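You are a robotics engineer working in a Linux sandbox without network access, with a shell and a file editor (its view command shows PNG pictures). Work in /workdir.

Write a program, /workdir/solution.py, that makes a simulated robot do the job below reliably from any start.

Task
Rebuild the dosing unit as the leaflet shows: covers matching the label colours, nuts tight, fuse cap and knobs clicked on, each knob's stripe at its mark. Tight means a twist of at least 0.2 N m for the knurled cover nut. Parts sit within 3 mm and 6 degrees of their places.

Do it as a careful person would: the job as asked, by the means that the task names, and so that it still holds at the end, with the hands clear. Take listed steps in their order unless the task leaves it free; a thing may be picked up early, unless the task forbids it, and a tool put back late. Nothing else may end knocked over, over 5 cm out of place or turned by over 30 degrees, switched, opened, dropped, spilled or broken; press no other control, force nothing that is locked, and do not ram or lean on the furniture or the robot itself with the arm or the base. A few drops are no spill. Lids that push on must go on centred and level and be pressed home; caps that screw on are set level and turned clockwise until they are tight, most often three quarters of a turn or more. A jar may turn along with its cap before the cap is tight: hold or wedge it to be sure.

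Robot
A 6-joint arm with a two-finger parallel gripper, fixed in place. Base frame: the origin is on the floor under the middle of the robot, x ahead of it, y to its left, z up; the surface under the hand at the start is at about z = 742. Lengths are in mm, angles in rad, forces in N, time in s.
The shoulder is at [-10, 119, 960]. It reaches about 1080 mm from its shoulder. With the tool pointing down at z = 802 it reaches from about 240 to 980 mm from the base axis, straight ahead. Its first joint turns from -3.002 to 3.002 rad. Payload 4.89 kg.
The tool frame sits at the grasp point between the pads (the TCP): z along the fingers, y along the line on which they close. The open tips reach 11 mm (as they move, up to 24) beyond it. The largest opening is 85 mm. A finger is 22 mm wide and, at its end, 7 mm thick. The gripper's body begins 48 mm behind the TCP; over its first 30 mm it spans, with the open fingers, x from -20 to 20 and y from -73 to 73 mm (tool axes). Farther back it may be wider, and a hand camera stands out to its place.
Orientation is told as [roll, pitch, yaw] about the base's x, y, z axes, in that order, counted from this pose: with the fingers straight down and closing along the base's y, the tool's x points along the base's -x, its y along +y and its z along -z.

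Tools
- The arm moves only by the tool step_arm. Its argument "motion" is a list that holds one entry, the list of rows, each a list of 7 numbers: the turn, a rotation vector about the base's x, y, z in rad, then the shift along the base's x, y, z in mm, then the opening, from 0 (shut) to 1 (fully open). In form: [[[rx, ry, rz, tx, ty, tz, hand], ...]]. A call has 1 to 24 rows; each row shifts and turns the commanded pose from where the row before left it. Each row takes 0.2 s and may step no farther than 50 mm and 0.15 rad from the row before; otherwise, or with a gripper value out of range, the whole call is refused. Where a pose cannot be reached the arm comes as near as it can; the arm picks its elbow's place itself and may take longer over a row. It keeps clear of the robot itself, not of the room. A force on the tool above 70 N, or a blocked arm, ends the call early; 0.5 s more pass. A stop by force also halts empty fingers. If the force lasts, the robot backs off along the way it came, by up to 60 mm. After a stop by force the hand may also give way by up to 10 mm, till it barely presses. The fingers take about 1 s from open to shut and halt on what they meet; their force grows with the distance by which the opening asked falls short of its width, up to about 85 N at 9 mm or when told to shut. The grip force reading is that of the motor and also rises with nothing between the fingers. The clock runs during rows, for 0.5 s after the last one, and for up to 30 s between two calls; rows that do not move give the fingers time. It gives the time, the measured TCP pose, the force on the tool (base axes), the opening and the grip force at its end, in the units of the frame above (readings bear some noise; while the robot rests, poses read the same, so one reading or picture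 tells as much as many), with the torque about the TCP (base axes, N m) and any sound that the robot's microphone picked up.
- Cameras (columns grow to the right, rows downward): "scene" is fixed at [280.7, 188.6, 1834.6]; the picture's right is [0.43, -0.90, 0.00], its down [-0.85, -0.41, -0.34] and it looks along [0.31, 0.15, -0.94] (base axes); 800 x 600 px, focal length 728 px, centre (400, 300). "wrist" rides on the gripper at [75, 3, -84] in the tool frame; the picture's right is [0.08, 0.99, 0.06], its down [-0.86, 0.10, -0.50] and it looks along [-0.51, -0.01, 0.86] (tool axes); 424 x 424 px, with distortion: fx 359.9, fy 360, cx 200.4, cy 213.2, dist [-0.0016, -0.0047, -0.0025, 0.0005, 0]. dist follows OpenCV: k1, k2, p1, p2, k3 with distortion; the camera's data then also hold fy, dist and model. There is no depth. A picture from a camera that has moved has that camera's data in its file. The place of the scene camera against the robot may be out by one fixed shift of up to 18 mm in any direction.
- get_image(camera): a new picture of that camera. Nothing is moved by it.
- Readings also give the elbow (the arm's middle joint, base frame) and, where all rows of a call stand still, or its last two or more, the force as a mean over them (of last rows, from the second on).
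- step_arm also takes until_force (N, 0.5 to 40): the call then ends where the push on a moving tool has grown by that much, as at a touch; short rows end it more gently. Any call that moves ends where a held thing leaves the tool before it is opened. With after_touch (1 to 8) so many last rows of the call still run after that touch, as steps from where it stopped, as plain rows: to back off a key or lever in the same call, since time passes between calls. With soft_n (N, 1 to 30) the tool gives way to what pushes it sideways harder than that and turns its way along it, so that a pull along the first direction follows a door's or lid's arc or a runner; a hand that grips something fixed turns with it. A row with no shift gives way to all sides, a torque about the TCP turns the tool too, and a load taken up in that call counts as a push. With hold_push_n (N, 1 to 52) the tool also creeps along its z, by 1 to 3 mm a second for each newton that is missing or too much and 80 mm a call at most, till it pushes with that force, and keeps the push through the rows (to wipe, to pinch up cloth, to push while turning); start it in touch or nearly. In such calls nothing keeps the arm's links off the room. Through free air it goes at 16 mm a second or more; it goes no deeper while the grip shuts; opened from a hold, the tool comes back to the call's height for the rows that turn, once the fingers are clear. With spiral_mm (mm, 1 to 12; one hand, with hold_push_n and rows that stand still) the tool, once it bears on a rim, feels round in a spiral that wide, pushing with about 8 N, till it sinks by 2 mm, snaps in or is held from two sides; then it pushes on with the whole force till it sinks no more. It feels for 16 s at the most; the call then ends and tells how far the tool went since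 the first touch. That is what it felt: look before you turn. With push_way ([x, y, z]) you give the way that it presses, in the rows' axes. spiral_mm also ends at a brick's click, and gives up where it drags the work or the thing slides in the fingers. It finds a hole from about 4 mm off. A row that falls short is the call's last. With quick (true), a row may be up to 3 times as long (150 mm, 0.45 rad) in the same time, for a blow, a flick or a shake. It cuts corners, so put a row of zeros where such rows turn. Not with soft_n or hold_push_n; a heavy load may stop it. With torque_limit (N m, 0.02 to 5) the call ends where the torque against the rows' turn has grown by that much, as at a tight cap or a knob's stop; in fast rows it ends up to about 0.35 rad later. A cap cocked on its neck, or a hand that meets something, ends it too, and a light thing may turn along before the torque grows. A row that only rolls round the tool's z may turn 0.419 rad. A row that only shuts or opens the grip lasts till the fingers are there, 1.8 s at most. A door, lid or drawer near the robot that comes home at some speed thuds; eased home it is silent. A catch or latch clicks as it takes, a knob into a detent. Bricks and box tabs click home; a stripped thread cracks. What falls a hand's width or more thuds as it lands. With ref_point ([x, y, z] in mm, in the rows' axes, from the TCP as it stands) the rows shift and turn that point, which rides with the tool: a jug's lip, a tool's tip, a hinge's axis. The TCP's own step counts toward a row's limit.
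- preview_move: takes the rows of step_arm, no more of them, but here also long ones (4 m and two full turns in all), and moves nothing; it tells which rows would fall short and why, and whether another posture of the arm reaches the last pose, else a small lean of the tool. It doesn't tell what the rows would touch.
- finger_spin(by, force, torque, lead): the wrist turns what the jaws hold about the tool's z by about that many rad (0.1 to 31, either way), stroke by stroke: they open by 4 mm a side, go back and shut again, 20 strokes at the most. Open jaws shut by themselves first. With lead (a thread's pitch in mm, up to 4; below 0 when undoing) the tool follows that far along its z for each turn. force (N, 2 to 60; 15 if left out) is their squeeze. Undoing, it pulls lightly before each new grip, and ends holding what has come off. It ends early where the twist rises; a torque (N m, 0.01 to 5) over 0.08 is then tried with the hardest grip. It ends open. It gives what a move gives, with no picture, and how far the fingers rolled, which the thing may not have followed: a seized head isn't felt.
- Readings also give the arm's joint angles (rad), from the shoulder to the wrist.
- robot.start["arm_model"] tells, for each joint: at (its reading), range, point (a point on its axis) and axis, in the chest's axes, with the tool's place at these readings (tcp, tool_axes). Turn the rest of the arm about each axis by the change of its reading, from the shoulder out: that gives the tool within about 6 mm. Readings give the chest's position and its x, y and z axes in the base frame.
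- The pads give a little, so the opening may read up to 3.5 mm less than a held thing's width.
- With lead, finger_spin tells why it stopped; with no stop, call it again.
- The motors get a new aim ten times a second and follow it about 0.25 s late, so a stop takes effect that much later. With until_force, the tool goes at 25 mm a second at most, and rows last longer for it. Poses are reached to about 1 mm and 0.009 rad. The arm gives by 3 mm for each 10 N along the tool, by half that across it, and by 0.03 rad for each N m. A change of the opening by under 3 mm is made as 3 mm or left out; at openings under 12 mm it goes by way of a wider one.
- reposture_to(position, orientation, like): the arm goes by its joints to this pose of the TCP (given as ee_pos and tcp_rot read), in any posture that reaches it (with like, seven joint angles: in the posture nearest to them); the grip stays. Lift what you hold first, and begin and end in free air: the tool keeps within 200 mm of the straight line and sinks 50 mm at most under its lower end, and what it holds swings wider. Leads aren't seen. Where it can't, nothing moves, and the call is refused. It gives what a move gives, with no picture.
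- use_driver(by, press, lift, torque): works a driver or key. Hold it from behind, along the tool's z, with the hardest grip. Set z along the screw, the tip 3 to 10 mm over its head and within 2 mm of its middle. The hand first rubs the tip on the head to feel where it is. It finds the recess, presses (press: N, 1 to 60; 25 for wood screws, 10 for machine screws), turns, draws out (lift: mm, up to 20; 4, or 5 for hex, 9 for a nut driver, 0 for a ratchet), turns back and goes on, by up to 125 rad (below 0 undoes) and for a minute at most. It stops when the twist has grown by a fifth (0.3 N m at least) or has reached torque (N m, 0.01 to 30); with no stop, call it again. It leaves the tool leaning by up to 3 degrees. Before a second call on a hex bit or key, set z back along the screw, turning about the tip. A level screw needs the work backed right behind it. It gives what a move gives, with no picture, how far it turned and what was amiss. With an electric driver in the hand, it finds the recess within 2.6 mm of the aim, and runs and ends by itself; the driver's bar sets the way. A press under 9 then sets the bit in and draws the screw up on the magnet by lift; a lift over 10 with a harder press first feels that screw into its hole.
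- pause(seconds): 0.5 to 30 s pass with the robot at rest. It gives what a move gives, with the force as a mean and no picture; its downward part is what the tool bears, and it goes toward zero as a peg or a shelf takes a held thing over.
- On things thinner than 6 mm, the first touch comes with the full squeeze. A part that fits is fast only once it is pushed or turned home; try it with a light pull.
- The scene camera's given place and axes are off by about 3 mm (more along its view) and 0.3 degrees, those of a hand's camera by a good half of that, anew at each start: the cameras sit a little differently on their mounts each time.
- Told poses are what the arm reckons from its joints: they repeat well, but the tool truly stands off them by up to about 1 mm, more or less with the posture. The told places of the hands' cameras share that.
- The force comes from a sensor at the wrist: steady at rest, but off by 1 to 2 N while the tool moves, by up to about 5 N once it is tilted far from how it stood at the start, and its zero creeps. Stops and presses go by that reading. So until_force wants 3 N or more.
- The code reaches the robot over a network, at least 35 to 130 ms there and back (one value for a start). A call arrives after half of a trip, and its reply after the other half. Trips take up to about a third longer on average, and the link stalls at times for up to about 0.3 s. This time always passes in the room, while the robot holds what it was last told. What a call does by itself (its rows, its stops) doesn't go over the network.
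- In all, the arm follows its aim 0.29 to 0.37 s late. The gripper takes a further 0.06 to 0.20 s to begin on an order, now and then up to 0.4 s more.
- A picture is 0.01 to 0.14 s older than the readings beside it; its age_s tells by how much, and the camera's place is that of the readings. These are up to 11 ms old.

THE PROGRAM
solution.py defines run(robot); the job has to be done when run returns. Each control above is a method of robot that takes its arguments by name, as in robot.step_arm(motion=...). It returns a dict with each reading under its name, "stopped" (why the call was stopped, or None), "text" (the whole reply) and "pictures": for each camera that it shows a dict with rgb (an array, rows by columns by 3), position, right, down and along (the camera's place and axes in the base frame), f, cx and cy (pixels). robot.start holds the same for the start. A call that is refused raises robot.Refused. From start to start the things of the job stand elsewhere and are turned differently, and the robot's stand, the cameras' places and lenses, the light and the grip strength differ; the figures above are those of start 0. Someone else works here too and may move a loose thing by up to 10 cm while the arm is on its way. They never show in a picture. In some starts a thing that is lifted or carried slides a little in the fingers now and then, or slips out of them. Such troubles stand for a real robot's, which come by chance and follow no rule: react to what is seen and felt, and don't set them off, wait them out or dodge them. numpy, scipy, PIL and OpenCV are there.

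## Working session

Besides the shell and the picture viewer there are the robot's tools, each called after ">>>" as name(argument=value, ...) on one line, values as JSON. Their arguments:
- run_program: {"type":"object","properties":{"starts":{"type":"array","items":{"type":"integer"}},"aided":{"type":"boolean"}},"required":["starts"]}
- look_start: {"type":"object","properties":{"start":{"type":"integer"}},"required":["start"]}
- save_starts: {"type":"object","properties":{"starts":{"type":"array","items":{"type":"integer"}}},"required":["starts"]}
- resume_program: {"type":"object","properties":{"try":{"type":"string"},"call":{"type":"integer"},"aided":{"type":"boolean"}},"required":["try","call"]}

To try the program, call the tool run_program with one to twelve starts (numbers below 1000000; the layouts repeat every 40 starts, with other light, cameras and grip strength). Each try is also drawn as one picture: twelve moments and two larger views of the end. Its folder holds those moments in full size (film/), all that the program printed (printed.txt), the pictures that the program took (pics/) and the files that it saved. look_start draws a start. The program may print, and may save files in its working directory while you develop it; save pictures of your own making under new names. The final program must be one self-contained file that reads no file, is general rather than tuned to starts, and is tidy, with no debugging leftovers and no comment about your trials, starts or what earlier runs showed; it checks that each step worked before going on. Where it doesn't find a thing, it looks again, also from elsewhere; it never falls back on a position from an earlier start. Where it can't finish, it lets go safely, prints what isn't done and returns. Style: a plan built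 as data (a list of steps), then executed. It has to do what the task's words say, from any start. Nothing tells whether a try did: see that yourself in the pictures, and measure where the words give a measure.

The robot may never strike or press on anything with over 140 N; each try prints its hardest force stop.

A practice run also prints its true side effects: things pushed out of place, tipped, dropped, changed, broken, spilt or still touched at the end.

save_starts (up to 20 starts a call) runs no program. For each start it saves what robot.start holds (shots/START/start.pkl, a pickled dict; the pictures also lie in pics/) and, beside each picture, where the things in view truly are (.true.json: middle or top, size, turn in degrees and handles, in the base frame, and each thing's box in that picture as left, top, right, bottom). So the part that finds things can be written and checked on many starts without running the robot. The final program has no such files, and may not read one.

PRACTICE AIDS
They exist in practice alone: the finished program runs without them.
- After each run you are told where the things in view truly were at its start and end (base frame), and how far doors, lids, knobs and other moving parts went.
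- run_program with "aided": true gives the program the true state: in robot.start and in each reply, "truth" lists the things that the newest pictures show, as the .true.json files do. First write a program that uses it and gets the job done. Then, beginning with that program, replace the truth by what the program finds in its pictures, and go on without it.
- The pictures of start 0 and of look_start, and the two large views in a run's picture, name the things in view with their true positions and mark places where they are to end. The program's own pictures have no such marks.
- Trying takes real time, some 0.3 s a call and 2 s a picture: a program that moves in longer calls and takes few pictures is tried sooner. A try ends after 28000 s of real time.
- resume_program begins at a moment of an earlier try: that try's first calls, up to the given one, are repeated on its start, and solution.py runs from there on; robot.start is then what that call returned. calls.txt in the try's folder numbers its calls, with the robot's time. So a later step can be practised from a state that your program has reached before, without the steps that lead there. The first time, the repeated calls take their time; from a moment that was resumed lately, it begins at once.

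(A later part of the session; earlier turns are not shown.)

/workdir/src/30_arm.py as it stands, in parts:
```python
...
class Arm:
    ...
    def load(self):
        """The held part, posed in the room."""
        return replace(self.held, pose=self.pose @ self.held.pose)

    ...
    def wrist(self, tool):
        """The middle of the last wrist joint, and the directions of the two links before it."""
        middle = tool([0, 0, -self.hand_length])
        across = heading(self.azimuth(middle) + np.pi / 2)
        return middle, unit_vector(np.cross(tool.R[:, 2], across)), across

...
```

>>> run_program(starts=[2026,2027,2028,2029,2030,2031,2032,2033,2034,2035,2036,2037])

```text
start 2026: the program ran to its end; ended at 2304 s after 673 calls; force stops 0; side effects: none; picture: runs/034_start2026/film.png
truly, at the start (base frame, mm): white dosing unit middle [673.0, 273.0, 782.0], turned 23.0 degrees; cream squeeze tube middle [828.0, 102.0, 750.0], turned -35.0 degrees; orange roller hub middle [702.0, 499.0, 753.0], turned 140.0 degrees; red pump cover middle [718.0, 34.0, 750.0], turned 96.0 degrees; cream squeeze tube middle [690.0, 572.0, 751.0], turned 121.0 degrees; orange roller hub middle [624.0, 674.0, 753.0], turned -130.0 degrees; blue pump cover middle [832.0, 515.0, 751.0], turned 84.0 degrees; cream squeeze tube middle [714.0, 676.0, 751.0], turned -85.0 degrees; orange roller hub middle [847.0, -1.0, 753.0], turned 111.0 degrees; yellow pump cover middle [837.0, 634.0, 751.0], turned -129.0 degrees; ceramic fuse middle [483.0, -32.0, 754.0], turned -62.0 degrees; knurled cover nut middle [639.0, 635.0, 747.0], turned -111.0 degrees; knurled cover nut middle [605.0, 578.0, 747.0], turned -48.0 degrees; black speed knob middle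 [779.0, -2.0, 748.0], turned 55.0 degrees; knurled cover nut middle [616.0, 542.0, 747.0], turned -99.0 degrees; knurled cover nut middle [575.0, 102.0, 742.0], turned -149.0 degrees
truly, at the end (base frame, mm): white dosing unit middle [671.0, 274.0, 782.0], turned 22.0 degrees; cream squeeze tube middle [753.0, 329.0, 807.0], turned 23.0 degrees; red pump cover middle [570.0, 267.0, 823.0], turned -158.0 degrees; cream squeeze tube middle [575.0, 256.0, 807.0], turned 22.0 degrees; blue pump cover middle [659.0, 303.0, 823.0], turned -158.0 degrees; cream squeeze tube middle [664.0, 293.0, 807.0], turned 21.0 degrees; yellow pump cover middle [748.0, 340.0, 823.0], turned -158.0 degrees; knurled cover nut middle [702.0, 346.0, 824.0], turned 38.0 degrees; knurled cover nut middle [613.0, 310.0, 824.0], turned 113.0 degrees; black speed knob middle [693.0, 222.0, 804.0], turned 23.0 degrees; knurled cover nut middle [705.0, 297.0, 824.0], turned -17.0 degrees; knurled cover nut middle [794.0, 334.0, 824.0], turned 45.0 degrees; black speed knob middle [782.0, 258.0, 804.0], turned 21.0 degrees; knurled cover nut middle [616.0, 261.0, 824.0], turned -166.0 degrees; knurled cover nut middle [524.0, 273.0, 824.0], turned -165.0 degrees; black speed knob middle [603.0, 185.0, 804.0], turned 23.0 degrees
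red cover of the left pump: the red cover is no longer where it was
The nut holds 0.34 N m.
The nut holds 0.33 N m.
rear nut of the middle pump: the arm was stopped (stopped in row 5: the held thing left the tool; the commanded pose is now the measured one)
The nut holds 0.36 N m.
The nut holds 0.37 N m.
The nut holds 0.33 N m.
The nut holds 0.38 N m.
The dosing unit is rebuilt.

start 2027: the program ran to its end; ended at 2240 s after 633 calls; force stops 0; side effects: none; picture: runs/034_start2027/film.png
truly, at the start (base frame, mm): white dosing unit middle [491.0, 393.0, 779.0], turned -8.0 degrees; cream squeeze tube middle [446.0, 864.0, 750.0], turned 79.0 degrees; orange roller hub middle [481.0, 672.0, 752.0], turned -149.0 degrees; red pump cover middle [553.0, 860.0, 750.0], turned -22.0 degrees; cream squeeze tube middle [476.0, 771.0, 750.0], turned -39.0 degrees; orange roller hub middle [351.0, 881.0, 752.0], turned -57.0 degrees; blue pump cover middle [620.0, 200.0, 750.0], turned 159.0 degrees; cream squeeze tube middle [731.0, 192.0, 750.0], turned -15.0 degrees; orange roller hub middle [714.0, 108.0, 752.0], turned 11.0 degrees; yellow pump cover middle [587.0, 712.0, 750.0], turned 23.0 degrees; ceramic fuse middle [554.0, 27.0, 757.0], turned 81.0 degrees; knurled cover nut middle [355.0, 783.0, 746.0], turned 131.0 degrees; knurled cover nut middle [384.0, 742.0, 746.0], turned -48.0 degrees; black speed knob middle [648.0, 111.0, 747.0], turned -109.0 degrees; knurled cover nut middle [353.0, 688.0, 746.0], turned -167.0 degrees; knurled cover nut middle [466.0, 200.0, 746.0], turned -144.0 degrees
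truly, at the end (base frame, mm): white dosing unit middle [491.0, 393.0, 779.0], turned -9.0 degrees; cream squeeze tube middle [583.0, 399.0, 802.0], turned -9.0 degrees; red pump cover middle [406.0, 436.0, 817.0], turned -9.0 degrees; cream squeeze tube middle [494.0, 412.0, 802.0], turned -8.0 degrees; blue pump cover middle [495.0, 423.0, 817.0], turned 171.0 degrees; cream squeeze tube middle [405.0, 426.0, 802.0], turned -8.0 degrees; yellow pump cover middle [585.0, 409.0, 817.0], turned -9.0 degrees; knurled cover nut middle [618.0, 382.0, 818.0], turned -62.0 degrees; knurled cover nut middle [551.0, 436.0, 818.0], turned -97.0 degrees; black speed knob middle [572.0, 328.0, 800.0], turned -10.0 degrees; knurled cover nut middle [529.0, 396.0, 818.0], turned 4.0 degrees; knurled cover nut middle [372.0, 463.0, 818.0], turned -139.0 degrees; black speed knob middle [483.0, 341.0, 800.0], turned -8.0 degrees; knurled cover nut middle [461.0, 450.0, 818.0], turned 127.0 degrees; knurled cover nut middle [440.0, 409.0, 818.0], turned -55.0 degrees; black speed knob middle [394.0, 355.0, 800.0], turned -9.0 degrees
The nut holds 0.33 N m.
The nut holds 0.37 N m.
The nut holds 0.39 N m.
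The nut holds 0.36 N m.
The nut holds 0.33 N m.
The nut holds 0.37 N m.
The dosing unit is rebuilt.

start 2028: the program ran to its end; ended at 2413 s after 726 calls; force stops 0; side effects: none; picture: runs/034_start2028/film.png
truly, at the start (base frame, mm): white dosing unit middle [668.0, 214.0, 792.0], turned 128.0 degrees; cream squeeze tube middle [922.0, 549.0, 762.0], turned -103.0 degrees; orange roller hub middle [784.0, 417.0, 765.0], turned 77.0 degrees; red pump cover middle [816.0, 570.0, 762.0], turned 14.0 degrees; cream squeeze tube middle [778.0, 483.0, 762.0], turned 83.0 degrees; orange roller hub middle [736.0, 632.0, 765.0], turned -111.0 degrees; blue pump cover middle [792.0, -68.0, 762.0], turned -31.0 degrees; cream squeeze tube middle [692.0, -66.0, 762.0], turned -36.0 degrees; orange roller hub middle [792.0, -161.0, 765.0], turned 164.0 degrees; yellow pump cover middle [906.0, 399.0, 762.0], turned -59.0 degrees; ceramic fuse middle [392.0, -24.0, 766.0], turned -34.0 degrees; knurled cover nut middle [727.0, 549.0, 759.0], turned 147.0 degrees; knurled cover nut middle [687.0, 525.0, 759.0], turned 21.0 degrees; black speed knob middle [701.0, -153.0, 760.0], turned 152.0 degrees; knurled cover nut middle [690.0, 488.0, 759.0], turned -7.0 degrees; knurled cover nut middle [601.0, -39.0, 758.0], turned -83.0 degrees
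truly, at the end (base frame, mm): white dosing unit middle [668.0, 214.0, 792.0], turned 128.0 degrees; cream squeeze tube middle [597.0, 274.0, 815.0], turned 127.0 degrees; red pump cover middle [699.0, 124.0, 830.0], turned -53.0 degrees; cream squeeze tube middle [708.0, 131.0, 815.0], turned 128.0 degrees; blue pump cover middle [644.0, 196.0, 830.0], turned -52.0 degrees; cream squeeze tube middle [652.0, 203.0, 815.0], turned 127.0 degrees; yellow pump cover middle [588.0, 268.0, 830.0], turned -52.0 degrees; knurled cover nut middle [582.0, 311.0, 831.0], turned -50.0 degrees; knurled cover nut middle [594.0, 225.0, 831.0], turned -77.0 degrees; black speed knob middle [710.0, 247.0, 813.0], turned 127.0 degrees; knurled cover nut middle [638.0, 239.0, 831.0], turned -97.0 degrees; knurled cover nut middle [649.0, 153.0, 831.0], turned 101.0 degrees; black speed knob middle [654.0, 319.0, 813.0], turned 126.0 degrees; knurled cover nut middle [705.0, 81.0, 831.0], turned -16.0 degrees; knurled cover nut middle [693.0, 167.0, 831.0], turned -81.0 degrees; black speed knob middle [765.0, 175.0, 813.0], turned 127.0 degrees
The nut holds 0.34 N m.
The nut holds 0.35 N m.
The nut holds 0.35 N m.
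The nut holds 0.35 N m.
The nut holds 0.38 N m.
The nut holds 0.11 N m.
The nut holds 0.42 N m.
The dosing unit is rebuilt.

start 2029: the program ran to its end; ended at 2413 s after 676 calls; force stops 0; side effects: none; picture: runs/034_start2029/film.png
truly, at the start (base frame, mm): white dosing unit middle [489.0, 413.0, 794.0], turned -131.0 degrees; cream squeeze tube middle [530.0, 845.0, 763.0], turned 132.0 degrees; orange roller hub middle [596.0, 693.0, 766.0], turned -134.0 degrees; red pump cover middle [711.0, 216.0, 763.0], turned 167.0 degrees; cream squeeze tube middle [688.0, 757.0, 763.0], turned 57.0 degrees; orange roller hub middle [449.0, 826.0, 766.0], turned 125.0 degrees; blue pump cover middle [654.0, 840.0, 763.0], turned 95.0 degrees; cream squeeze tube middle [617.0, 171.0, 763.0], turned 120.0 degrees; orange roller hub middle [756.0, 136.0, 766.0], turned -70.0 degrees; yellow pump cover middle [564.0, 766.0, 763.0], turned -135.0 degrees; ceramic fuse middle [629.0, 9.0, 771.0], turned -2.0 degrees; knurled cover nut middle [476.0, 786.0, 759.0], turned -132.0 degrees; knurled cover nut middle [485.0, 715.0, 759.0], turned 170.0 degrees; black speed knob middle [675.0, 125.0, 761.0], turned -103.0 degrees; knurled cover nut middle [497.0, 671.0, 759.0], turned -73.0 degrees; black speed knob middle [675.0, 64.0, 761.0], turned 135.0 degrees
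truly, at the end (base frame, mm): white dosing unit middle [488.0, 413.0, 794.0], turned -131.0 degrees; cream squeeze tube middle [566.0, 472.0, 819.0], turned -130.0 degrees; red pump cover middle [575.0, 464.0, 834.0], turned -131.0 degrees; cream squeeze tube middle [442.0, 328.0, 819.0], turned -131.0 degrees; blue pump cover middle [513.0, 392.0, 834.0], turned 49.0 degrees; cream squeeze tube middle [504.0, 400.0, 819.0], turned -131.0 degrees; yellow pump cover middle [451.0, 321.0, 834.0], turned -131.0 degrees; knurled cover nut middle [493.0, 335.0, 835.0], turned -26.0 degrees; knurled cover nut middle [469.0, 377.0, 835.0], turned -172.0 degrees; black speed knob middle [384.0, 377.0, 816.0], turned -132.0 degrees; knurled cover nut middle [555.0, 407.0, 835.0], turned 60.0 degrees; knurled cover nut middle [617.0, 479.0, 835.0], turned 39.0 degrees; black speed knob middle [447.0, 449.0, 816.0], turned -132.0 degrees; knurled cover nut middle [532.0, 449.0, 835.0], turned -6.0 degrees; knurled cover nut middle [407.0, 306.0, 835.0], turned -164.0 degrees; black speed knob middle [509.0, 521.0, 816.0], turned -130.0 degrees
The nut holds 0.33 N m.
The nut holds 0.37 N m.
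The nut holds 0.35 N m.
The nut holds 0.35 N m.
The nut holds 0.34 N m.
The nut holds 0.43 N m.
The dosing unit is rebuilt.

start 2030: the program ran to its end; ended at 1945 s after 588 calls; force stops 0; side effects: none; picture: runs/034_start2030/film.png
truly, at the start (base frame, mm): white dosing unit middle [627.0, 145.0, 784.0], turned 153.0 degrees; cream squeeze tube middle [788.0, 513.0, 755.0], turned 84.0 degrees; orange roller hub middle [651.0, 390.0, 758.0], turned 144.0 degrees; red pump cover middle [629.0, -81.0, 755.0], turned -137.0 degrees; cream squeeze tube middle [688.0, 472.0, 755.0], turned -104.0 degrees; orange roller hub middle [597.0, 572.0, 758.0], turned -157.0 degrees; blue pump cover middle [741.0, -111.0, 755.0], turned -70.0 degrees; cream squeeze tube middle [699.0, 557.0, 755.0], turned -178.0 degrees; orange roller hub middle [734.0, -207.0, 758.0], turned -13.0 degrees; yellow pump cover middle [785.0, 414.0, 755.0], turned -14.0 degrees; ceramic fuse middle [439.0, -222.0, 759.0], turned 133.0 degrees; knurled cover nut middle [609.0, 502.0, 751.0], turned 85.0 degrees; knurled cover nut middle [579.0, 466.0, 751.0], turned 111.0 degrees; black speed knob middle [651.0, -189.0, 753.0], turned 175.0 degrees; knurled cover nut middle [581.0, 429.0, 751.0], turned -51.0 degrees; knurled cover nut middle [499.0, -109.0, 751.0], turned -44.0 degrees
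truly, at the end (base frame, mm): white dosing unit middle [626.0, 145.0, 784.0], turned 153.0 degrees; cream squeeze tube middle [537.0, 168.0, 808.0], turned 153.0 degrees; red pump cover middle [694.0, 77.0, 823.0], turned 153.0 degrees; cream squeeze tube middle [698.0, 87.0, 808.0], turned 154.0 degrees; blue pump cover middle [613.0, 118.0, 823.0], turned -26.0 degrees; cream squeeze tube middle [617.0, 128.0, 808.0], turned 153.0 degrees; yellow pump cover middle [532.0, 158.0, 823.0], turned -27.0 degrees; knurled cover nut middle [508.0, 194.0, 824.0], turned 135.0 degrees; knurled cover nut middle [555.0, 122.0, 824.0], turned 132.0 degrees; black speed knob middle [650.0, 192.0, 806.0], turned 152.0 degrees; knurled cover nut middle [589.0, 154.0, 824.0], turned 34.0 degrees; knurled cover nut middle [670.0, 113.0, 824.0], turned -34.0 degrees; black speed knob middle [569.0, 232.0, 806.0], turned 154.0 degrees; knurled cover nut middle [717.0, 41.0, 824.0], turned 107.0 degrees; knurled cover nut middle [636.0, 81.0, 824.0], turned 10.0 degrees; black speed knob middle [731.0, 151.0, 806.0], turned 154.0 degrees
hub of the middle pump: the fingers missed the hub
The nut holds 0.37 N m.
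The nut holds 0.36 N m.
The nut holds 0.36 N m.
The nut holds 0.34 N m.
The nut holds 0.34 N m.
The nut holds 0.35 N m.
The dosing unit is rebuilt.

start 2031: the program ran to its end; ended at 2299 s after 595 calls; force stops 0; side effects: none; picture: runs/034_start2031/film.png
truly, at the start (base frame, mm): white dosing unit middle [657.0, 267.0, 779.0], turned -91.0 degrees; cream squeeze tube middle [795.0, 646.0, 747.0], turned 102.0 degrees; orange roller hub middle [685.0, 498.0, 750.0], turned -42.0 degrees; red pump cover middle [857.0, 19.0, 747.0], turned 64.0 degrees; cream squeeze tube middle [812.0, 497.0, 747.0], turned 116.0 degrees; orange roller hub middle [630.0, 684.0, 750.0], turned 44.0 degrees; blue pump cover middle [683.0, 578.0, 747.0], turned -1.0 degrees; cream squeeze tube middle [701.0, 673.0, 747.0], turned -1.0 degrees; orange roller hub middle [838.0, -88.0, 750.0], turned -103.0 degrees; yellow pump cover middle [721.0, 33.0, 747.0], turned -166.0 degrees; ceramic fuse middle [586.0, -110.0, 755.0], turned 84.0 degrees; knurled cover nut middle [594.0, 636.0, 743.0], turned 9.0 degrees; knurled cover nut middle [580.0, 561.0, 743.0], turned 144.0 degrees; black speed knob middle [761.0, -44.0, 744.0], turned 15.0 degrees; knurled cover nut middle [581.0, 520.0, 743.0], turned 161.0 degrees; knurled cover nut middle [646.0, 64.0, 743.0], turned -172.0 degrees
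truly, at the end (base frame, mm): white dosing unit middle [657.0, 267.0, 779.0], turned -91.0 degrees; cream squeeze tube middle [676.0, 168.0, 805.0], turned -91.0 degrees; red pump cover middle [692.0, 366.0, 821.0], turned 88.0 degrees; cream squeeze tube middle [680.0, 367.0, 805.0], turned -92.0 degrees; blue pump cover middle [690.0, 266.0, 821.0], turned -91.0 degrees; cream squeeze tube middle [678.0, 266.0, 805.0], turned -91.0 degrees; yellow pump cover middle [688.0, 167.0, 821.0], turned -92.0 degrees; knurled cover nut middle [663.0, 127.0, 822.0], turned -97.0 degrees; knurled cover nut middle [712.0, 208.0, 822.0], turned 37.0 degrees; black speed knob middle [597.0, 170.0, 802.0], turned -89.0 degrees; knurled cover nut middle [665.0, 226.0, 822.0], turned -65.0 degrees; knurled cover nut middle [667.0, 325.0, 822.0], turned 168.0 degrees; black speed knob middle [599.0, 269.0, 802.0], turned -89.0 degrees; knurled cover nut middle [715.0, 307.0, 822.0], turned -146.0 degrees; knurled cover nut middle [717.0, 406.0, 822.0], turned 120.0 degrees; black speed knob middle [601.0, 368.0, 802.0], turned -92.0 degrees
The nut holds 0.42 N m.
The nut holds 0.42 N m.
The nut holds 0.35 N m.
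The nut holds 0.38 N m.
The nut holds 0.33 N m.
The nut holds 0.37 N m.
The dosing unit is rebuilt.

start 2032: the program ran to its end; ended at 2411 s after 631 calls; force stops 0; side effects: none; picture: runs/034_start2032/film.png
truly, at the start (base frame, mm): white dosing unit middle [507.0, 346.0, 793.0], turned 180.0 degrees; cream squeeze tube middle [652.0, 797.0, 763.0], turned 130.0 degrees; orange roller hub middle [555.0, 655.0, 765.0], turned -97.0 degrees; red pump cover middle [562.0, 726.0, 763.0], turned -175.0 degrees; cream squeeze tube middle [720.0, 146.0, 762.0], turned -70.0 degrees; orange roller hub middle [439.0, 790.0, 765.0], turned -89.0 degrees; blue pump cover middle [613.0, 122.0, 762.0], turned -131.0 degrees; cream squeeze tube middle [676.0, 707.0, 763.0], turned 71.0 degrees; orange roller hub middle [731.0, 61.0, 765.0], turned -74.0 degrees; yellow pump cover middle [545.0, 815.0, 763.0], turned -95.0 degrees; ceramic fuse middle [507.0, -15.0, 770.0], turned 93.0 degrees; knurled cover nut middle [435.0, 741.0, 759.0], turned -147.0 degrees; knurled cover nut middle [455.0, 696.0, 759.0], turned 5.0 degrees; black speed knob middle [646.0, 51.0, 760.0], turned -172.0 degrees; knurled cover nut middle [487.0, 658.0, 759.0], turned -73.0 degrees; knurled cover nut middle [545.0, 145.0, 759.0], turned 102.0 degrees
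truly, at the end (base frame, mm): white dosing unit middle [506.0, 346.0, 793.0], turned 180.0 degrees; cream squeeze tube middle [412.0, 326.0, 817.0], turned -180.0 degrees; red pump cover middle [600.0, 314.0, 833.0], turned 180.0 degrees; cream squeeze tube middle [600.0, 326.0, 817.0], turned 180.0 degrees; blue pump cover middle [506.0, 314.0, 833.0], turned 180.0 degrees; cream squeeze tube middle [507.0, 326.0, 817.0], turned 180.0 degrees; yellow pump cover middle [412.0, 315.0, 833.0], turned -1.0 degrees; knurled cover nut middle [373.0, 338.0, 834.0], turned -162.0 degrees; knurled cover nut middle [451.0, 292.0, 834.0], turned -94.0 degrees; black speed knob middle [506.0, 400.0, 815.0], turned 179.0 degrees; knurled cover nut middle [467.0, 337.0, 834.0], turned -89.0 degrees; knurled cover nut middle [545.0, 292.0, 834.0], turned 31.0 degrees; black speed knob middle [412.0, 401.0, 815.0], turned 179.0 degrees; knurled cover nut middle [561.0, 337.0, 834.0], turned 159.0 degrees; knurled cover nut middle [638.0, 291.0, 834.0], turned -172.0 degrees; black speed knob middle [600.0, 400.0, 815.0], turned 179.0 degrees
The nut holds 0.38 N m.
The nut holds 0.33 N m.
The nut holds 0.39 N m.
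The nut holds 0.37 N m.
The nut holds 0.33 N m.
front nut of the right pump: the nut is no longer where it was
The nut holds 0.35 N m.
The dosing unit is rebuilt.

start 2033: the program ran to its end; ended at 2024 s after 633 calls; force stops 0; side effects: none; picture: runs/034_start2033/film.png
truly, at the start (base frame, mm): white dosing unit middle [575.0, 398.0, 789.0], turned 89.0 degrees; cream squeeze tube middle [707.0, 172.0, 759.0], turned -150.0 degrees; orange roller hub middle [543.0, 600.0, 762.0], turned -42.0 degrees; red pump cover middle [627.0, 639.0, 760.0], turned -15.0 degrees; cream squeeze tube middle [543.0, 676.0, 760.0], turned 2.0 degrees; orange roller hub middle [443.0, 812.0, 762.0], turned -124.0 degrees; blue pump cover middle [534.0, 783.0, 760.0], turned 106.0 degrees; cream squeeze tube middle [600.0, 182.0, 759.0], turned -56.0 degrees; orange roller hub middle [708.0, 98.0, 762.0], turned -147.0 degrees; yellow pump cover middle [655.0, 784.0, 760.0], turned -111.0 degrees; ceramic fuse middle [556.0, -5.0, 767.0], turned 32.0 degrees; knurled cover nut middle [478.0, 724.0, 756.0], turned 81.0 degrees; knurled cover nut middle [486.0, 656.0, 756.0], turned -35.0 degrees; black speed knob middle [647.0, 113.0, 757.0], turned -103.0 degrees; knurled cover nut middle [472.0, 598.0, 756.0], turned -66.0 degrees; knurled cover nut middle [465.0, 168.0, 755.0], turned 69.0 degrees
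truly, at the end (base frame, mm): white dosing unit middle [573.0, 398.0, 789.0], turned 89.0 degrees; cream squeeze tube middle [555.0, 489.0, 812.0], turned 89.0 degrees; red pump cover middle [541.0, 308.0, 827.0], turned -91.0 degrees; cream squeeze tube middle [552.0, 308.0, 812.0], turned 89.0 degrees; blue pump cover middle [543.0, 399.0, 827.0], turned 89.0 degrees; cream squeeze tube middle [554.0, 399.0, 812.0], turned 89.0 degrees; yellow pump cover middle [545.0, 490.0, 827.0], turned -91.0 degrees; knurled cover nut middle [520.0, 362.0, 828.0], turned 90.0 degrees; knurled cover nut middle [563.0, 345.0, 828.0], turned -82.0 degrees; black speed knob middle [626.0, 398.0, 810.0], turned 90.0 degrees; knurled cover nut middle [519.0, 271.0, 828.0], turned -11.0 degrees; knurled cover nut middle [522.0, 452.0, 828.0], turned 143.0 degrees; black speed knob middle [627.0, 488.0, 810.0], turned 90.0 degrees; knurled cover nut middle [565.0, 436.0, 828.0], turned -102.0 degrees; knurled cover nut middle [567.0, 527.0, 828.0], turned -166.0 degrees; black speed knob middle [624.0, 307.0, 810.0], turned 89.0 degrees
The nut holds 0.34 N m.
The nut holds 0.33 N m.
The nut holds 0.36 N m.
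The nut holds 0.34 N m.
The nut holds 0.44 N m.
The nut holds 0.38 N m.
The dosing unit is rebuilt.

start 2034: the program ran to its end; ended at 2026 s after 562 calls; force stops 0; side effects: none; picture: runs/034_start2034/film.png
truly, at the start (base frame, mm): white dosing unit middle [554.0, 301.0, 792.0], turned -159.0 degrees; cream squeeze tube middle [727.0, 114.0, 760.0], turned 133.0 degrees; orange roller hub middle [559.0, 504.0, 762.0], turned -145.0 degrees; red pump cover middle [669.0, 562.0, 760.0], turned -52.0 degrees; cream squeeze tube middle [547.0, 573.0, 760.0], turned 123.0 degrees; orange roller hub middle [427.0, 685.0, 762.0], turned 139.0 degrees; blue pump cover middle [618.0, 53.0, 760.0], turned 93.0 degrees; cream squeeze tube middle [635.0, 666.0, 760.0], turned 154.0 degrees; orange roller hub middle [762.0, 17.0, 763.0], turned 163.0 degrees; yellow pump cover middle [530.0, 680.0, 760.0], turned 8.0 degrees; ceramic fuse middle [596.0, -123.0, 768.0], turned 13.0 degrees; knurled cover nut middle [428.0, 599.0, 756.0], turned 180.0 degrees; knurled cover nut middle [455.0, 569.0, 756.0], turned -133.0 degrees; black speed knob middle [678.0, -26.0, 758.0], turned -90.0 degrees; knurled cover nut middle [462.0, 512.0, 756.0], turned 157.0 degrees; knurled cover nut middle [514.0, -56.0, 756.0], turned 167.0 degrees
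truly, at the end (base frame, mm): white dosing unit middle [554.0, 301.0, 792.0], turned -159.0 degrees; cream squeeze tube middle [469.0, 246.0, 819.0], turned -159.0 degrees; red pump cover middle [660.0, 305.0, 835.0], turned -159.0 degrees; cream squeeze tube middle [656.0, 317.0, 819.0], turned -159.0 degrees; blue pump cover middle [567.0, 270.0, 835.0], turned -159.0 degrees; cream squeeze tube middle [563.0, 281.0, 819.0], turned -159.0 degrees; yellow pump cover middle [473.0, 234.0, 835.0], turned 21.0 degrees; knurled cover nut middle [425.0, 242.0, 836.0], turned -95.0 degrees; knurled cover nut middle [519.0, 277.0, 836.0], turned -30.0 degrees; black speed knob middle [534.0, 356.0, 816.0], turned -158.0 degrees; knurled cover nut middle [520.0, 226.0, 836.0], turned -40.0 degrees; knurled cover nut middle [613.0, 313.0, 836.0], turned -31.0 degrees; black speed knob middle [440.0, 320.0, 816.0], turned -160.0 degrees; knurled cover nut middle [707.0, 298.0, 836.0], turned -51.0 degrees; knurled cover nut middle [614.0, 262.0, 836.0], turned -17.0 degrees; black speed knob middle [627.0, 391.0, 816.0], turned -160.0 degrees
The nut holds 0.40 N m.
The nut holds 0.33 N m.
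The nut holds 0.33 N m.
The nut holds 0.39 N m.
The nut holds 0.37 N m.
The nut holds 0.35 N m.
The dosing unit is rebuilt.

start 2035: the program ran to its end; ended at 2271 s after 601 calls; force stops 0; side effects: none; picture: runs/034_start2035/film.png
truly, at the start (base frame, mm): white dosing unit middle [624.0, 86.0, 777.0], turned -23.0 degrees; cream squeeze tube middle [770.0, -213.0, 746.0], turned 33.0 degrees; orange roller hub middle [707.0, 315.0, 749.0], turned -43.0 degrees; red pump cover middle [783.0, 476.0, 746.0], turned -32.0 degrees; cream squeeze tube middle [758.0, 378.0, 746.0], turned 167.0 degrees; orange roller hub middle [676.0, 509.0, 749.0], turned -3.0 degrees; blue pump cover middle [877.0, 438.0, 746.0], turned 73.0 degrees; cream squeeze tube middle [653.0, -167.0, 746.0], turned -43.0 degrees; orange roller hub middle [732.0, -274.0, 749.0], turned 177.0 degrees; yellow pump cover middle [846.0, 309.0, 746.0], turned 87.0 degrees; ceramic fuse middle [566.0, -296.0, 754.0], turned -28.0 degrees; knurled cover nut middle [648.0, 466.0, 742.0], turned -99.0 degrees; knurled cover nut middle [656.0, 388.0, 742.0], turned -68.0 degrees; black speed knob middle [680.0, -274.0, 744.0], turned 151.0 degrees; knurled cover nut middle [645.0, 336.0, 742.0], turned -126.0 degrees; knurled cover nut middle [598.0, -140.0, 742.0], turned 131.0 degrees
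truly, at the end (base frame, mm): white dosing unit middle [623.0, 87.0, 777.0], turned -23.0 degrees; cream squeeze tube middle [717.0, 68.0, 801.0], turned -24.0 degrees; red pump cover middle [549.0, 153.0, 817.0], turned -24.0 degrees; cream squeeze tube middle [545.0, 143.0, 801.0], turned -23.0 degrees; blue pump cover middle [636.0, 116.0, 817.0], turned 156.0 degrees; cream squeeze tube middle [632.0, 106.0, 801.0], turned -23.0 degrees; yellow pump cover middle [723.0, 78.0, 817.0], turned 156.0 degrees; knurled cover nut middle [696.0, 115.0, 818.0], turned -162.0 degrees; knurled cover nut middle [663.0, 80.0, 818.0], turned -60.0 degrees; black speed knob middle [601.0, 36.0, 799.0], turned -24.0 degrees; knurled cover nut middle [609.0, 152.0, 818.0], turned -142.0 degrees; knurled cover nut middle [522.0, 190.0, 818.0], turned 83.0 degrees; black speed knob middle [688.0, -1.0, 799.0], turned -24.0 degrees; knurled cover nut middle [576.0, 117.0, 818.0], turned -8.0 degrees; knurled cover nut middle [749.0, 42.0, 818.0], turned -52.0 degrees; black speed knob middle [515.0, 74.0, 799.0], turned -23.0 degrees
The nut holds 0.33 N m.
The nut holds 0.35 N m.
The nut holds 0.33 N m.
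The nut holds 0.34 N m.
The nut holds 0.39 N m.
The nut holds 0.36 N m.
The dosing unit is rebuilt.

start 2036: the program ran to its end; ended at 2015 s after 595 calls; force stops 0; side effects: none; picture: runs/034_start2036/film.png
truly, at the start (base frame, mm): white dosing unit middle [592.0, 276.0, 791.0], turned 9.0 degrees; cream squeeze tube middle [738.0, 82.0, 761.0], turned -81.0 degrees; orange roller hub middle [645.0, 580.0, 764.0], turned 47.0 degrees; red pump cover middle [643.0, 651.0, 762.0], turned 80.0 degrees; cream squeeze tube middle [744.0, 600.0, 762.0], turned -70.0 degrees; orange roller hub middle [538.0, 774.0, 764.0], turned -149.0 degrees; blue pump cover middle [845.0, 72.0, 761.0], turned 3.0 degrees; cream squeeze tube middle [786.0, 720.0, 762.0], turned -97.0 degrees; orange roller hub middle [843.0, -30.0, 764.0], turned 31.0 degrees; yellow pump cover middle [642.0, 745.0, 762.0], turned -138.0 degrees; ceramic fuse middle [604.0, -112.0, 769.0], turned -1.0 degrees; knurled cover nut middle [708.0, -15.0, 758.0], turned -103.0 degrees; knurled cover nut middle [565.0, 638.0, 758.0], turned 48.0 degrees; black speed knob middle [773.0, -13.0, 759.0], turned 33.0 degrees; knurled cover nut middle [539.0, 577.0, 758.0], turned 167.0 degrees; knurled cover nut middle [657.0, 109.0, 758.0], turned 41.0 degrees
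truly, at the end (base frame, mm): white dosing unit middle [589.0, 277.0, 791.0], turned 9.0 degrees; cream squeeze tube middle [496.0, 282.0, 815.0], turned 9.0 degrees; red pump cover middle [494.0, 292.0, 830.0], turned 9.0 degrees; cream squeeze tube middle [587.0, 296.0, 815.0], turned 8.0 degrees; blue pump cover middle [585.0, 307.0, 830.0], turned 9.0 degrees; cream squeeze tube middle [678.0, 310.0, 815.0], turned 9.0 degrees; yellow pump cover middle [676.0, 321.0, 830.0], turned -171.0 degrees; knurled cover nut middle [626.0, 291.0, 831.0], turned -55.0 degrees; knurled cover nut middle [717.0, 305.0, 831.0], turned 66.0 degrees; black speed knob middle [598.0, 223.0, 813.0], turned 9.0 degrees; knurled cover nut middle [634.0, 337.0, 831.0], turned 170.0 degrees; knurled cover nut middle [543.0, 323.0, 831.0], turned -93.0 degrees; black speed knob middle [507.0, 209.0, 813.0], turned 10.0 degrees; knurled cover nut middle [452.0, 308.0, 831.0], turned 48.0 degrees; knurled cover nut middle [535.0, 277.0, 831.0], turned 75.0 degrees; black speed knob middle [689.0, 238.0, 813.0], turned 11.0 degrees
hub of the left pump: the fingers missed the hub
The nut holds 0.33 N m.
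The nut holds 0.35 N m.
The nut holds 0.35 N m.
The nut holds 0.35 N m.
The nut holds 0.34 N m.
The nut holds 0.33 N m.
The dosing unit is rebuilt.

start 2037: the program ran to its end; ended at 4081 s after 1293 calls; force stops 0; side effects: none; picture: runs/034_start2037/film.png
truly, at the start (base frame, mm): white dosing unit middle [485.0, 348.0, 790.0], turned 164.0 degrees; cream squeeze tube middle [637.0, 700.0, 761.0], turned -15.0 degrees; orange roller hub middle [531.0, 606.0, 763.0], turned 81.0 degrees; red pump cover middle [635.0, 791.0, 761.0], turned 171.0 degrees; cream squeeze tube middle [531.0, 692.0, 761.0], turned 19.0 degrees; orange roller hub middle [428.0, 772.0, 763.0], turned -179.0 degrees; blue pump cover middle [495.0, 783.0, 761.0], turned 92.0 degrees; cream squeeze tube middle [637.0, 114.0, 760.0], turned -28.0 degrees; orange roller hub middle [738.0, 41.0, 763.0], turned -82.0 degrees; yellow pump cover middle [741.0, 127.0, 760.0], turned 114.0 degrees; ceramic fuse middle [239.0, -103.0, 751.0], turned -74.0 degrees; knurled cover nut middle [440.0, 718.0, 757.0], turned -139.0 degrees; knurled cover nut middle [439.0, 675.0, 757.0], turned -131.0 degrees; black speed knob middle [675.0, 56.0, 758.0], turned -37.0 degrees; knurled cover nut middle [439.0, 610.0, 757.0], turned 167.0 degrees; knurled cover nut middle [512.0, 71.0, 757.0], turned -178.0 degrees
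truly, at the end (base frame, mm): white dosing unit middle [484.0, 348.0, 790.0], turned 163.0 degrees; cream squeeze tube middle [478.0, 329.0, 813.0], turned 163.0 degrees; red pump cover middle [562.0, 293.0, 829.0], turned 164.0 degrees; cream squeeze tube middle [566.0, 303.0, 813.0], turned 163.0 degrees; blue pump cover middle [475.0, 318.0, 829.0], turned -16.0 degrees; cream squeeze tube middle [391.0, 355.0, 813.0], turned 164.0 degrees; yellow pump cover middle [388.0, 345.0, 829.0], turned 164.0 degrees; knurled cover nut middle [418.0, 313.0, 829.0], turned -12.0 degrees; knurled cover nut middle [445.0, 350.0, 829.0], turned -137.0 degrees; black speed knob middle [412.0, 425.0, 811.0], turned 163.0 degrees; knurled cover nut middle [505.0, 287.0, 829.0], turned -53.0 degrees; knurled cover nut middle [533.0, 324.0, 829.0], turned 143.0 degrees; black speed knob middle [499.0, 399.0, 811.0], turned 165.0 degrees; knurled cover nut middle [358.0, 376.0, 829.0], turned -137.0 degrees; knurled cover nut middle [592.0, 261.0, 829.0], turned -107.0 degrees; black speed knob middle [586.0, 373.0, 811.0], turned 164.0 degrees
tube of the right pump: the fingers missed the tube
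rear nut of the left pump: the arm was stopped (stopped in row 5: the held thing left the tool; the commanded pose is now the measured one)
The nut holds 0.44 N m.
The nut holds 0.39 N m.
The nut holds 0.37 N m.
The nut holds 0.33 N m.
The nut holds 0.41 N m.
The nut holds 0.36 N m.
fuse: the fuse could not be stood up within reach
fuse: the fuse could not be stood up within reach
fuse: the fuse could not be stood up within reach
The dosing unit is rebuilt.
```

```bash
cd /workdir && cat dev/ends.py && python3 dev/ends.py 034
```

```text
import sys,glob,cv2
sys.path.insert(0,'dev'); from mont import mont
D=sorted(glob.glob(f'runs/{sys.argv[1]}*'))
def pic(d,k): return cv2.imread(sorted(glob.glob(d+'/pics/*wrist.png'),key=lambda f:int(f.split('/')[-1].split('_')[0]))[k])[...,::-1]
mont([pic(d,-1) for d in D],4,.75,[d.split('start')[1] for d in D])
```

View /workdir/v/a.png

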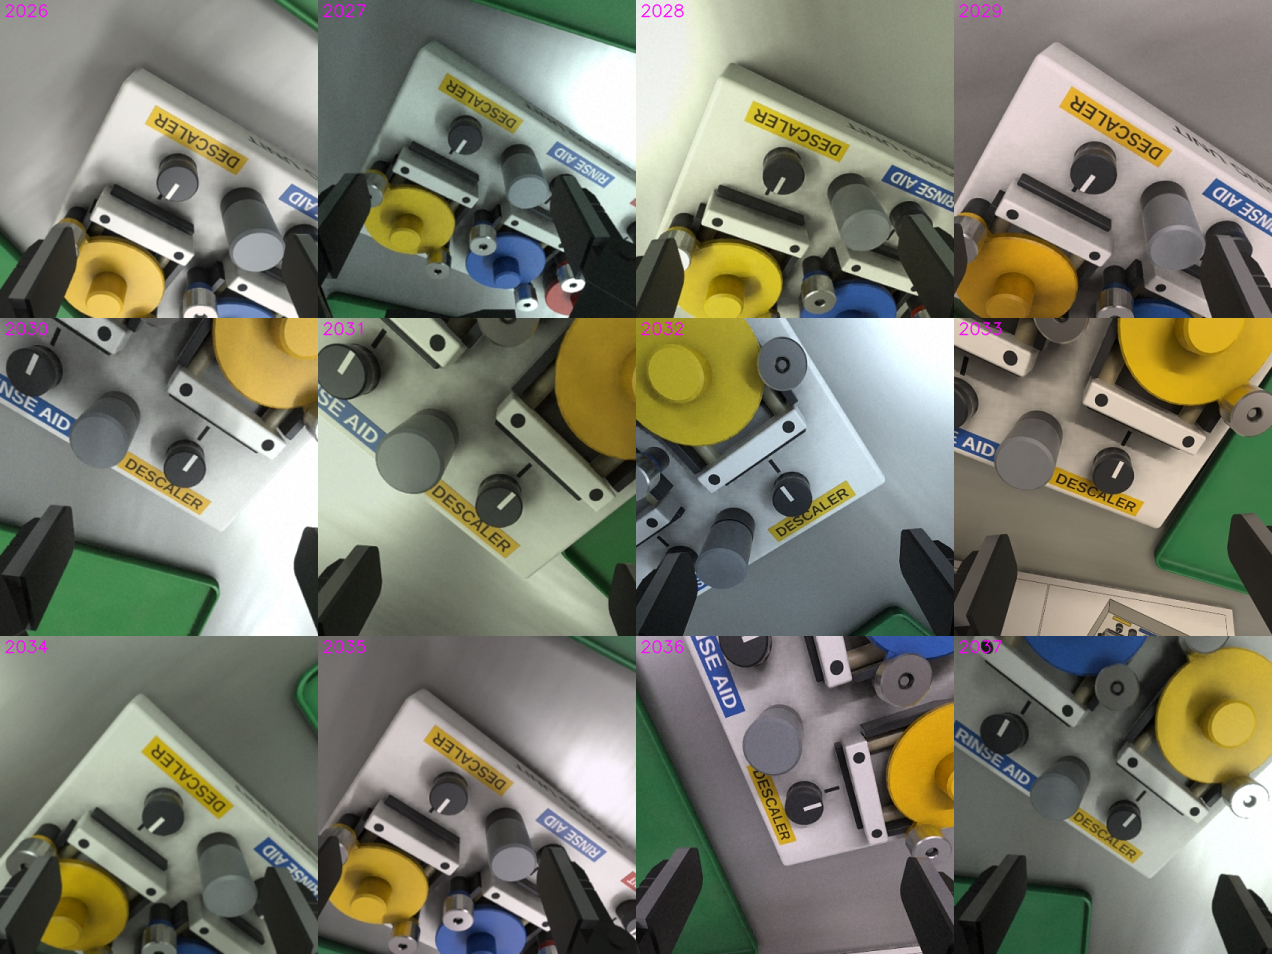

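View /workdir/runs/034_start2037/film.png

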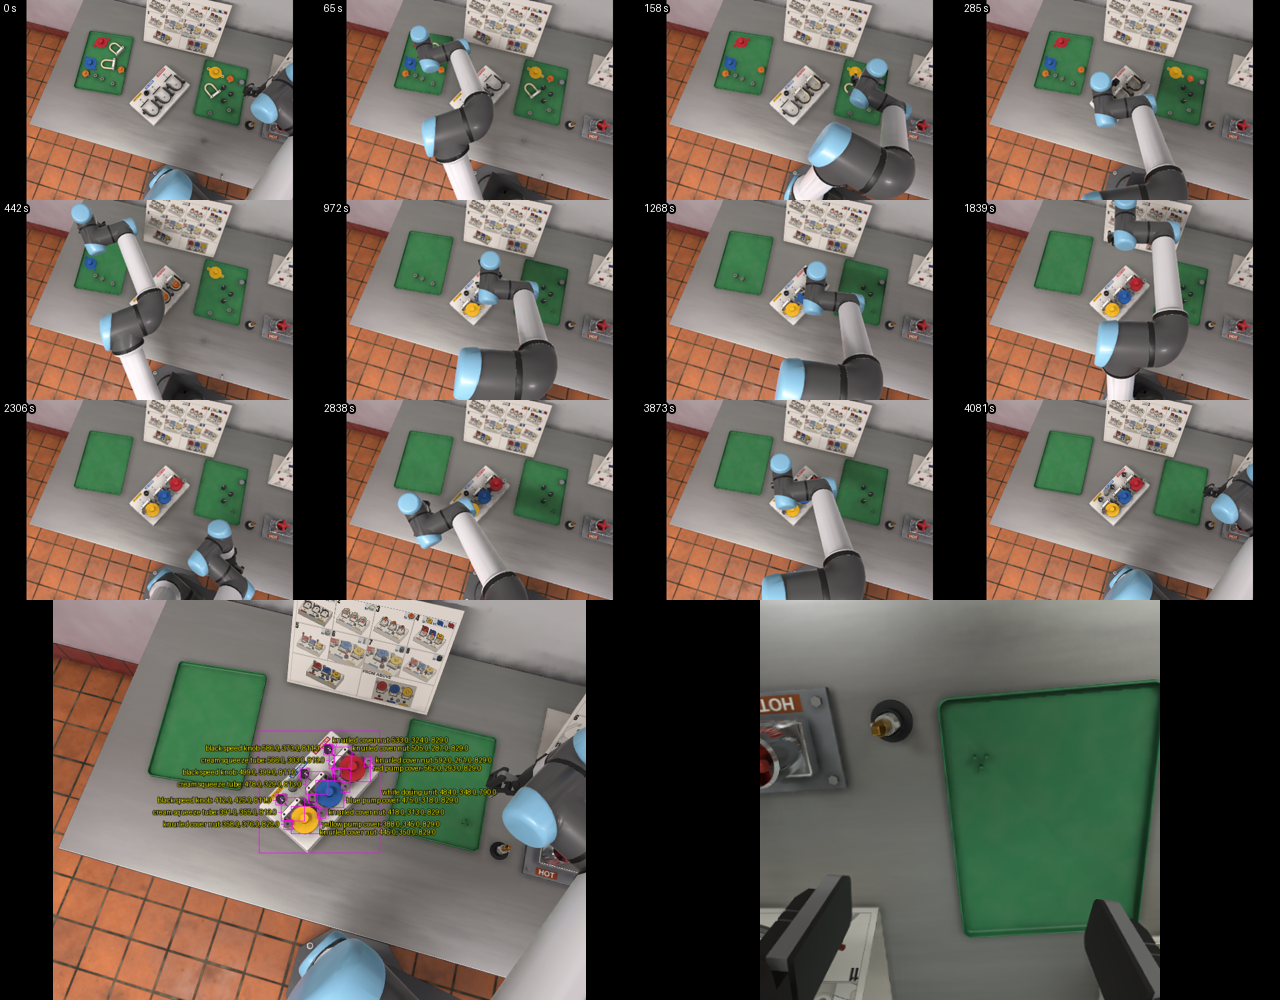

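```bash
cd /workdir && grep -n finger_spin runs/034_start2037/calls.txt | tail -1; ls runs/034_start2037/pics | grep png | wc -l; ls runs/034_start2037/pics | grep png | sort -n | tail -3; cat dev/mont.py; python3 - <<'E'
import json,glob,numpy as np
F=sorted(glob.glob('runs/034_start2037/pics/*wrist.json'),key=lambda f:int(f.split('/')[-1].split('_')[0]))
print(len(F), json.load(open(F[0])).keys() if F else None)
C=[l.split() for l in open('runs/034_start2037/calls.txt')]
I=[(c[0],c[1]) for c in C if 'get_image' in c]
print(len(I)); print(' '.join(f"{i+1}:{a}@{float(b):.0f}" for i,(a,b) in enumerate(I) if int(a)>500))
E
```

```text
553:553 2061.2 s finger_spin
286
1331_wrist.png
1354_wrist.png
1364_wrist.png
import sys, pickle, cv2, numpy as np
def mont(ims, cols, scale=1., tags=None, out='v/a.png'):
    L = []
    for i, m in enumerate(ims):
        m = cv2.resize(np.ascontiguousarray(m), None, fx=scale, fy=scale, interpolation=cv2.INTER_CUBIC if scale > 1 else cv2.INTER_AREA)
        if tags: cv2.putText(m, str(tags[i]), (4, 16), 0, .55, (255, 0, 255), 1, cv2.LINE_AA)
        L.append(m)
    h = max(m.shape[0] for m in L); w = max(m.shape[1] for m in L)
    L = [np.pad(m, ((0, h - m.shape[0]), (0, w - m.shape[1]), (0, 0))) for m in L]
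    while len(L) % cols: L.append(np.zeros_like(L[0]))
    cv2.imwrite(out, np.vstack([np.hstack(L[r:r + cols]) for r in range(0, len(L), cols)])[..., ::-1])
if __name__ == '__main__':
    S = pickle.load(open(sys.argv[1] + '/shots.pkl', 'rb'))
    idx = eval(sys.argv[2]); cols = int(sys.argv[3]); sc = float(sys.argv[4])
    crop = eval(sys.argv[6]) if len(sys.argv) > 6 else (0, 0, 2000, 2000)
    mont([S[i]['pic']['rgb'][crop[1]:crop[3], crop[0]:crop[2]] for i in idx], cols, sc, [f"{i} {S[i]['tag']}" for i in idx], sys.argv[5] if len(sys.argv) > 5 else 'v/a.png')
285 dict_keys(['position', 'right', 'down', 'along', 'f', 'cx', 'cy', 'fy', 'dist', 'model', 'age_s'])
284
80:510@1795 81:512@1804 82:514@1810 83:516@1818 84:518@1826 85:520@1833 86:522@1839 87:524@1848 88:526@1854 89:528@1860 90:531@1868 91:534@1885 92:540@1895 93:580@2092 94:582@2095 95:584@2101 96:586@2107 97:588@2112 98:590@2118 99:592@2124 100:594@2130 101:596@2135 102:598@2140 103:600@2145 104:602@2152 105:604@2160 106:606@2168 107:608@2174 108:610@2181 109:612@2189 110:614@2195 111:616@2201 112:618@2207 113:620@2212 114:622@2217 115:624@2222 116:626@2226 117:628@2233 118:630@2240 119:632@2244 120:634@2249 121:637@2257 122:640@2271 123:642@2278 124:644@2285 125:647@2293 126:651@2314 127:662@2339 128:664@2345 129:667@2353 130:669@2361 131:671@2365 132:673@2370 133:676@2379 134:679@2391 135:690@2415 136:692@2420 137:695@2428 138:697@2437 139:699@2441 140:701@2447 141:704@2455 142:707@2470 143:718@2492 144:720@2497 145:723@2505 146:725@2514 147:727@2518 148:729@2523 149:732@2532 150:735@2547 151:746@2569 152:748@2575 153:751@2583 154:753@2592 155:755@2596 156:757@2601 157:760@2610 158:763@2624 159:775@2651 160:777@2657 161:780@2666 162:782@2675 163:784@2678 164:786@2685 165:789@2693 166:793@2713 167:804@2736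 168:806@2742 169:809@2750 170:811@2760 171:813@2767 172:815@2773 173:818@2781 174:821@2799 175:832@2826 176:834@2832 177:837@2841 178:839@2852 179:841@2856 180:843@2863 181:846@2871 182:849@2888 183:860@2911 184:862@2918 185:865@2926 186:867@2937 187:869@2942 188:871@2949 189:874@2957 190:877@2974 191:888@2999 192:890@3005 193:893@3014 194:895@3025 195:897@3030 196:899@3036 197:902@3044 198:905@3059 199:917@3086 200:919@3092 201:922@3100 202:924@3110 203:926@3116 204:928@3122 205:931@3131 206:934@3147 207:945@3172 208:947@3179 209:950@3187 210:952@3199 211:954@3204 212:956@3211 213:959@3219 214:962@3235 215:973@3258 216:975@3264 217:978@3272 218:980@3283 219:982@3288 220:984@3294 221:987@3302 222:990@3318 223:1001@3344 224:1003@3350 225:1006@3358 226:1008@3370 227:1010@3375 228:1012@3381 229:1015@3389 230:1018@3406 231:1029@3429 232:1031@3435 233:1034@3443 234:1036@3454 235:1038@3459 236:1040@3466 237:1043@3474 238:1046@3490 239:1058@3517 240:1060@3524 241:1063@3532 242:1065@3543 243:1067@3547 244:1069@3554 245:1072@3562 246:1075@3578 247:1086@3601 248:1088@3608 249:1091@3616 250:1093@3627 251:1095@3633 252:1097@3636 253:1099@3643 254:1102@3651 255:1105@3667 256:1116@3690 257:1118@3696 258:1121@3704 259:1123@3716 260:1125@3720 261:1127@3727 262:1130@3735 263:1134@3757 264:1146@3786 265:1148@3793 266:1151@3801 267:1154@3816 268:1160@3826 269:1168@3842 270:1171@3851 271:1177@3863 272:1187@3882 273:1190@3890 274:1196@3902 275:1212@3929 276:1214@3933 277:1217@3942 278:1223@3954 279:1247@3995 280:1249@3999 281:1252@4009 282:1259@4023 283:1282@4061 284:1292@4077
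```

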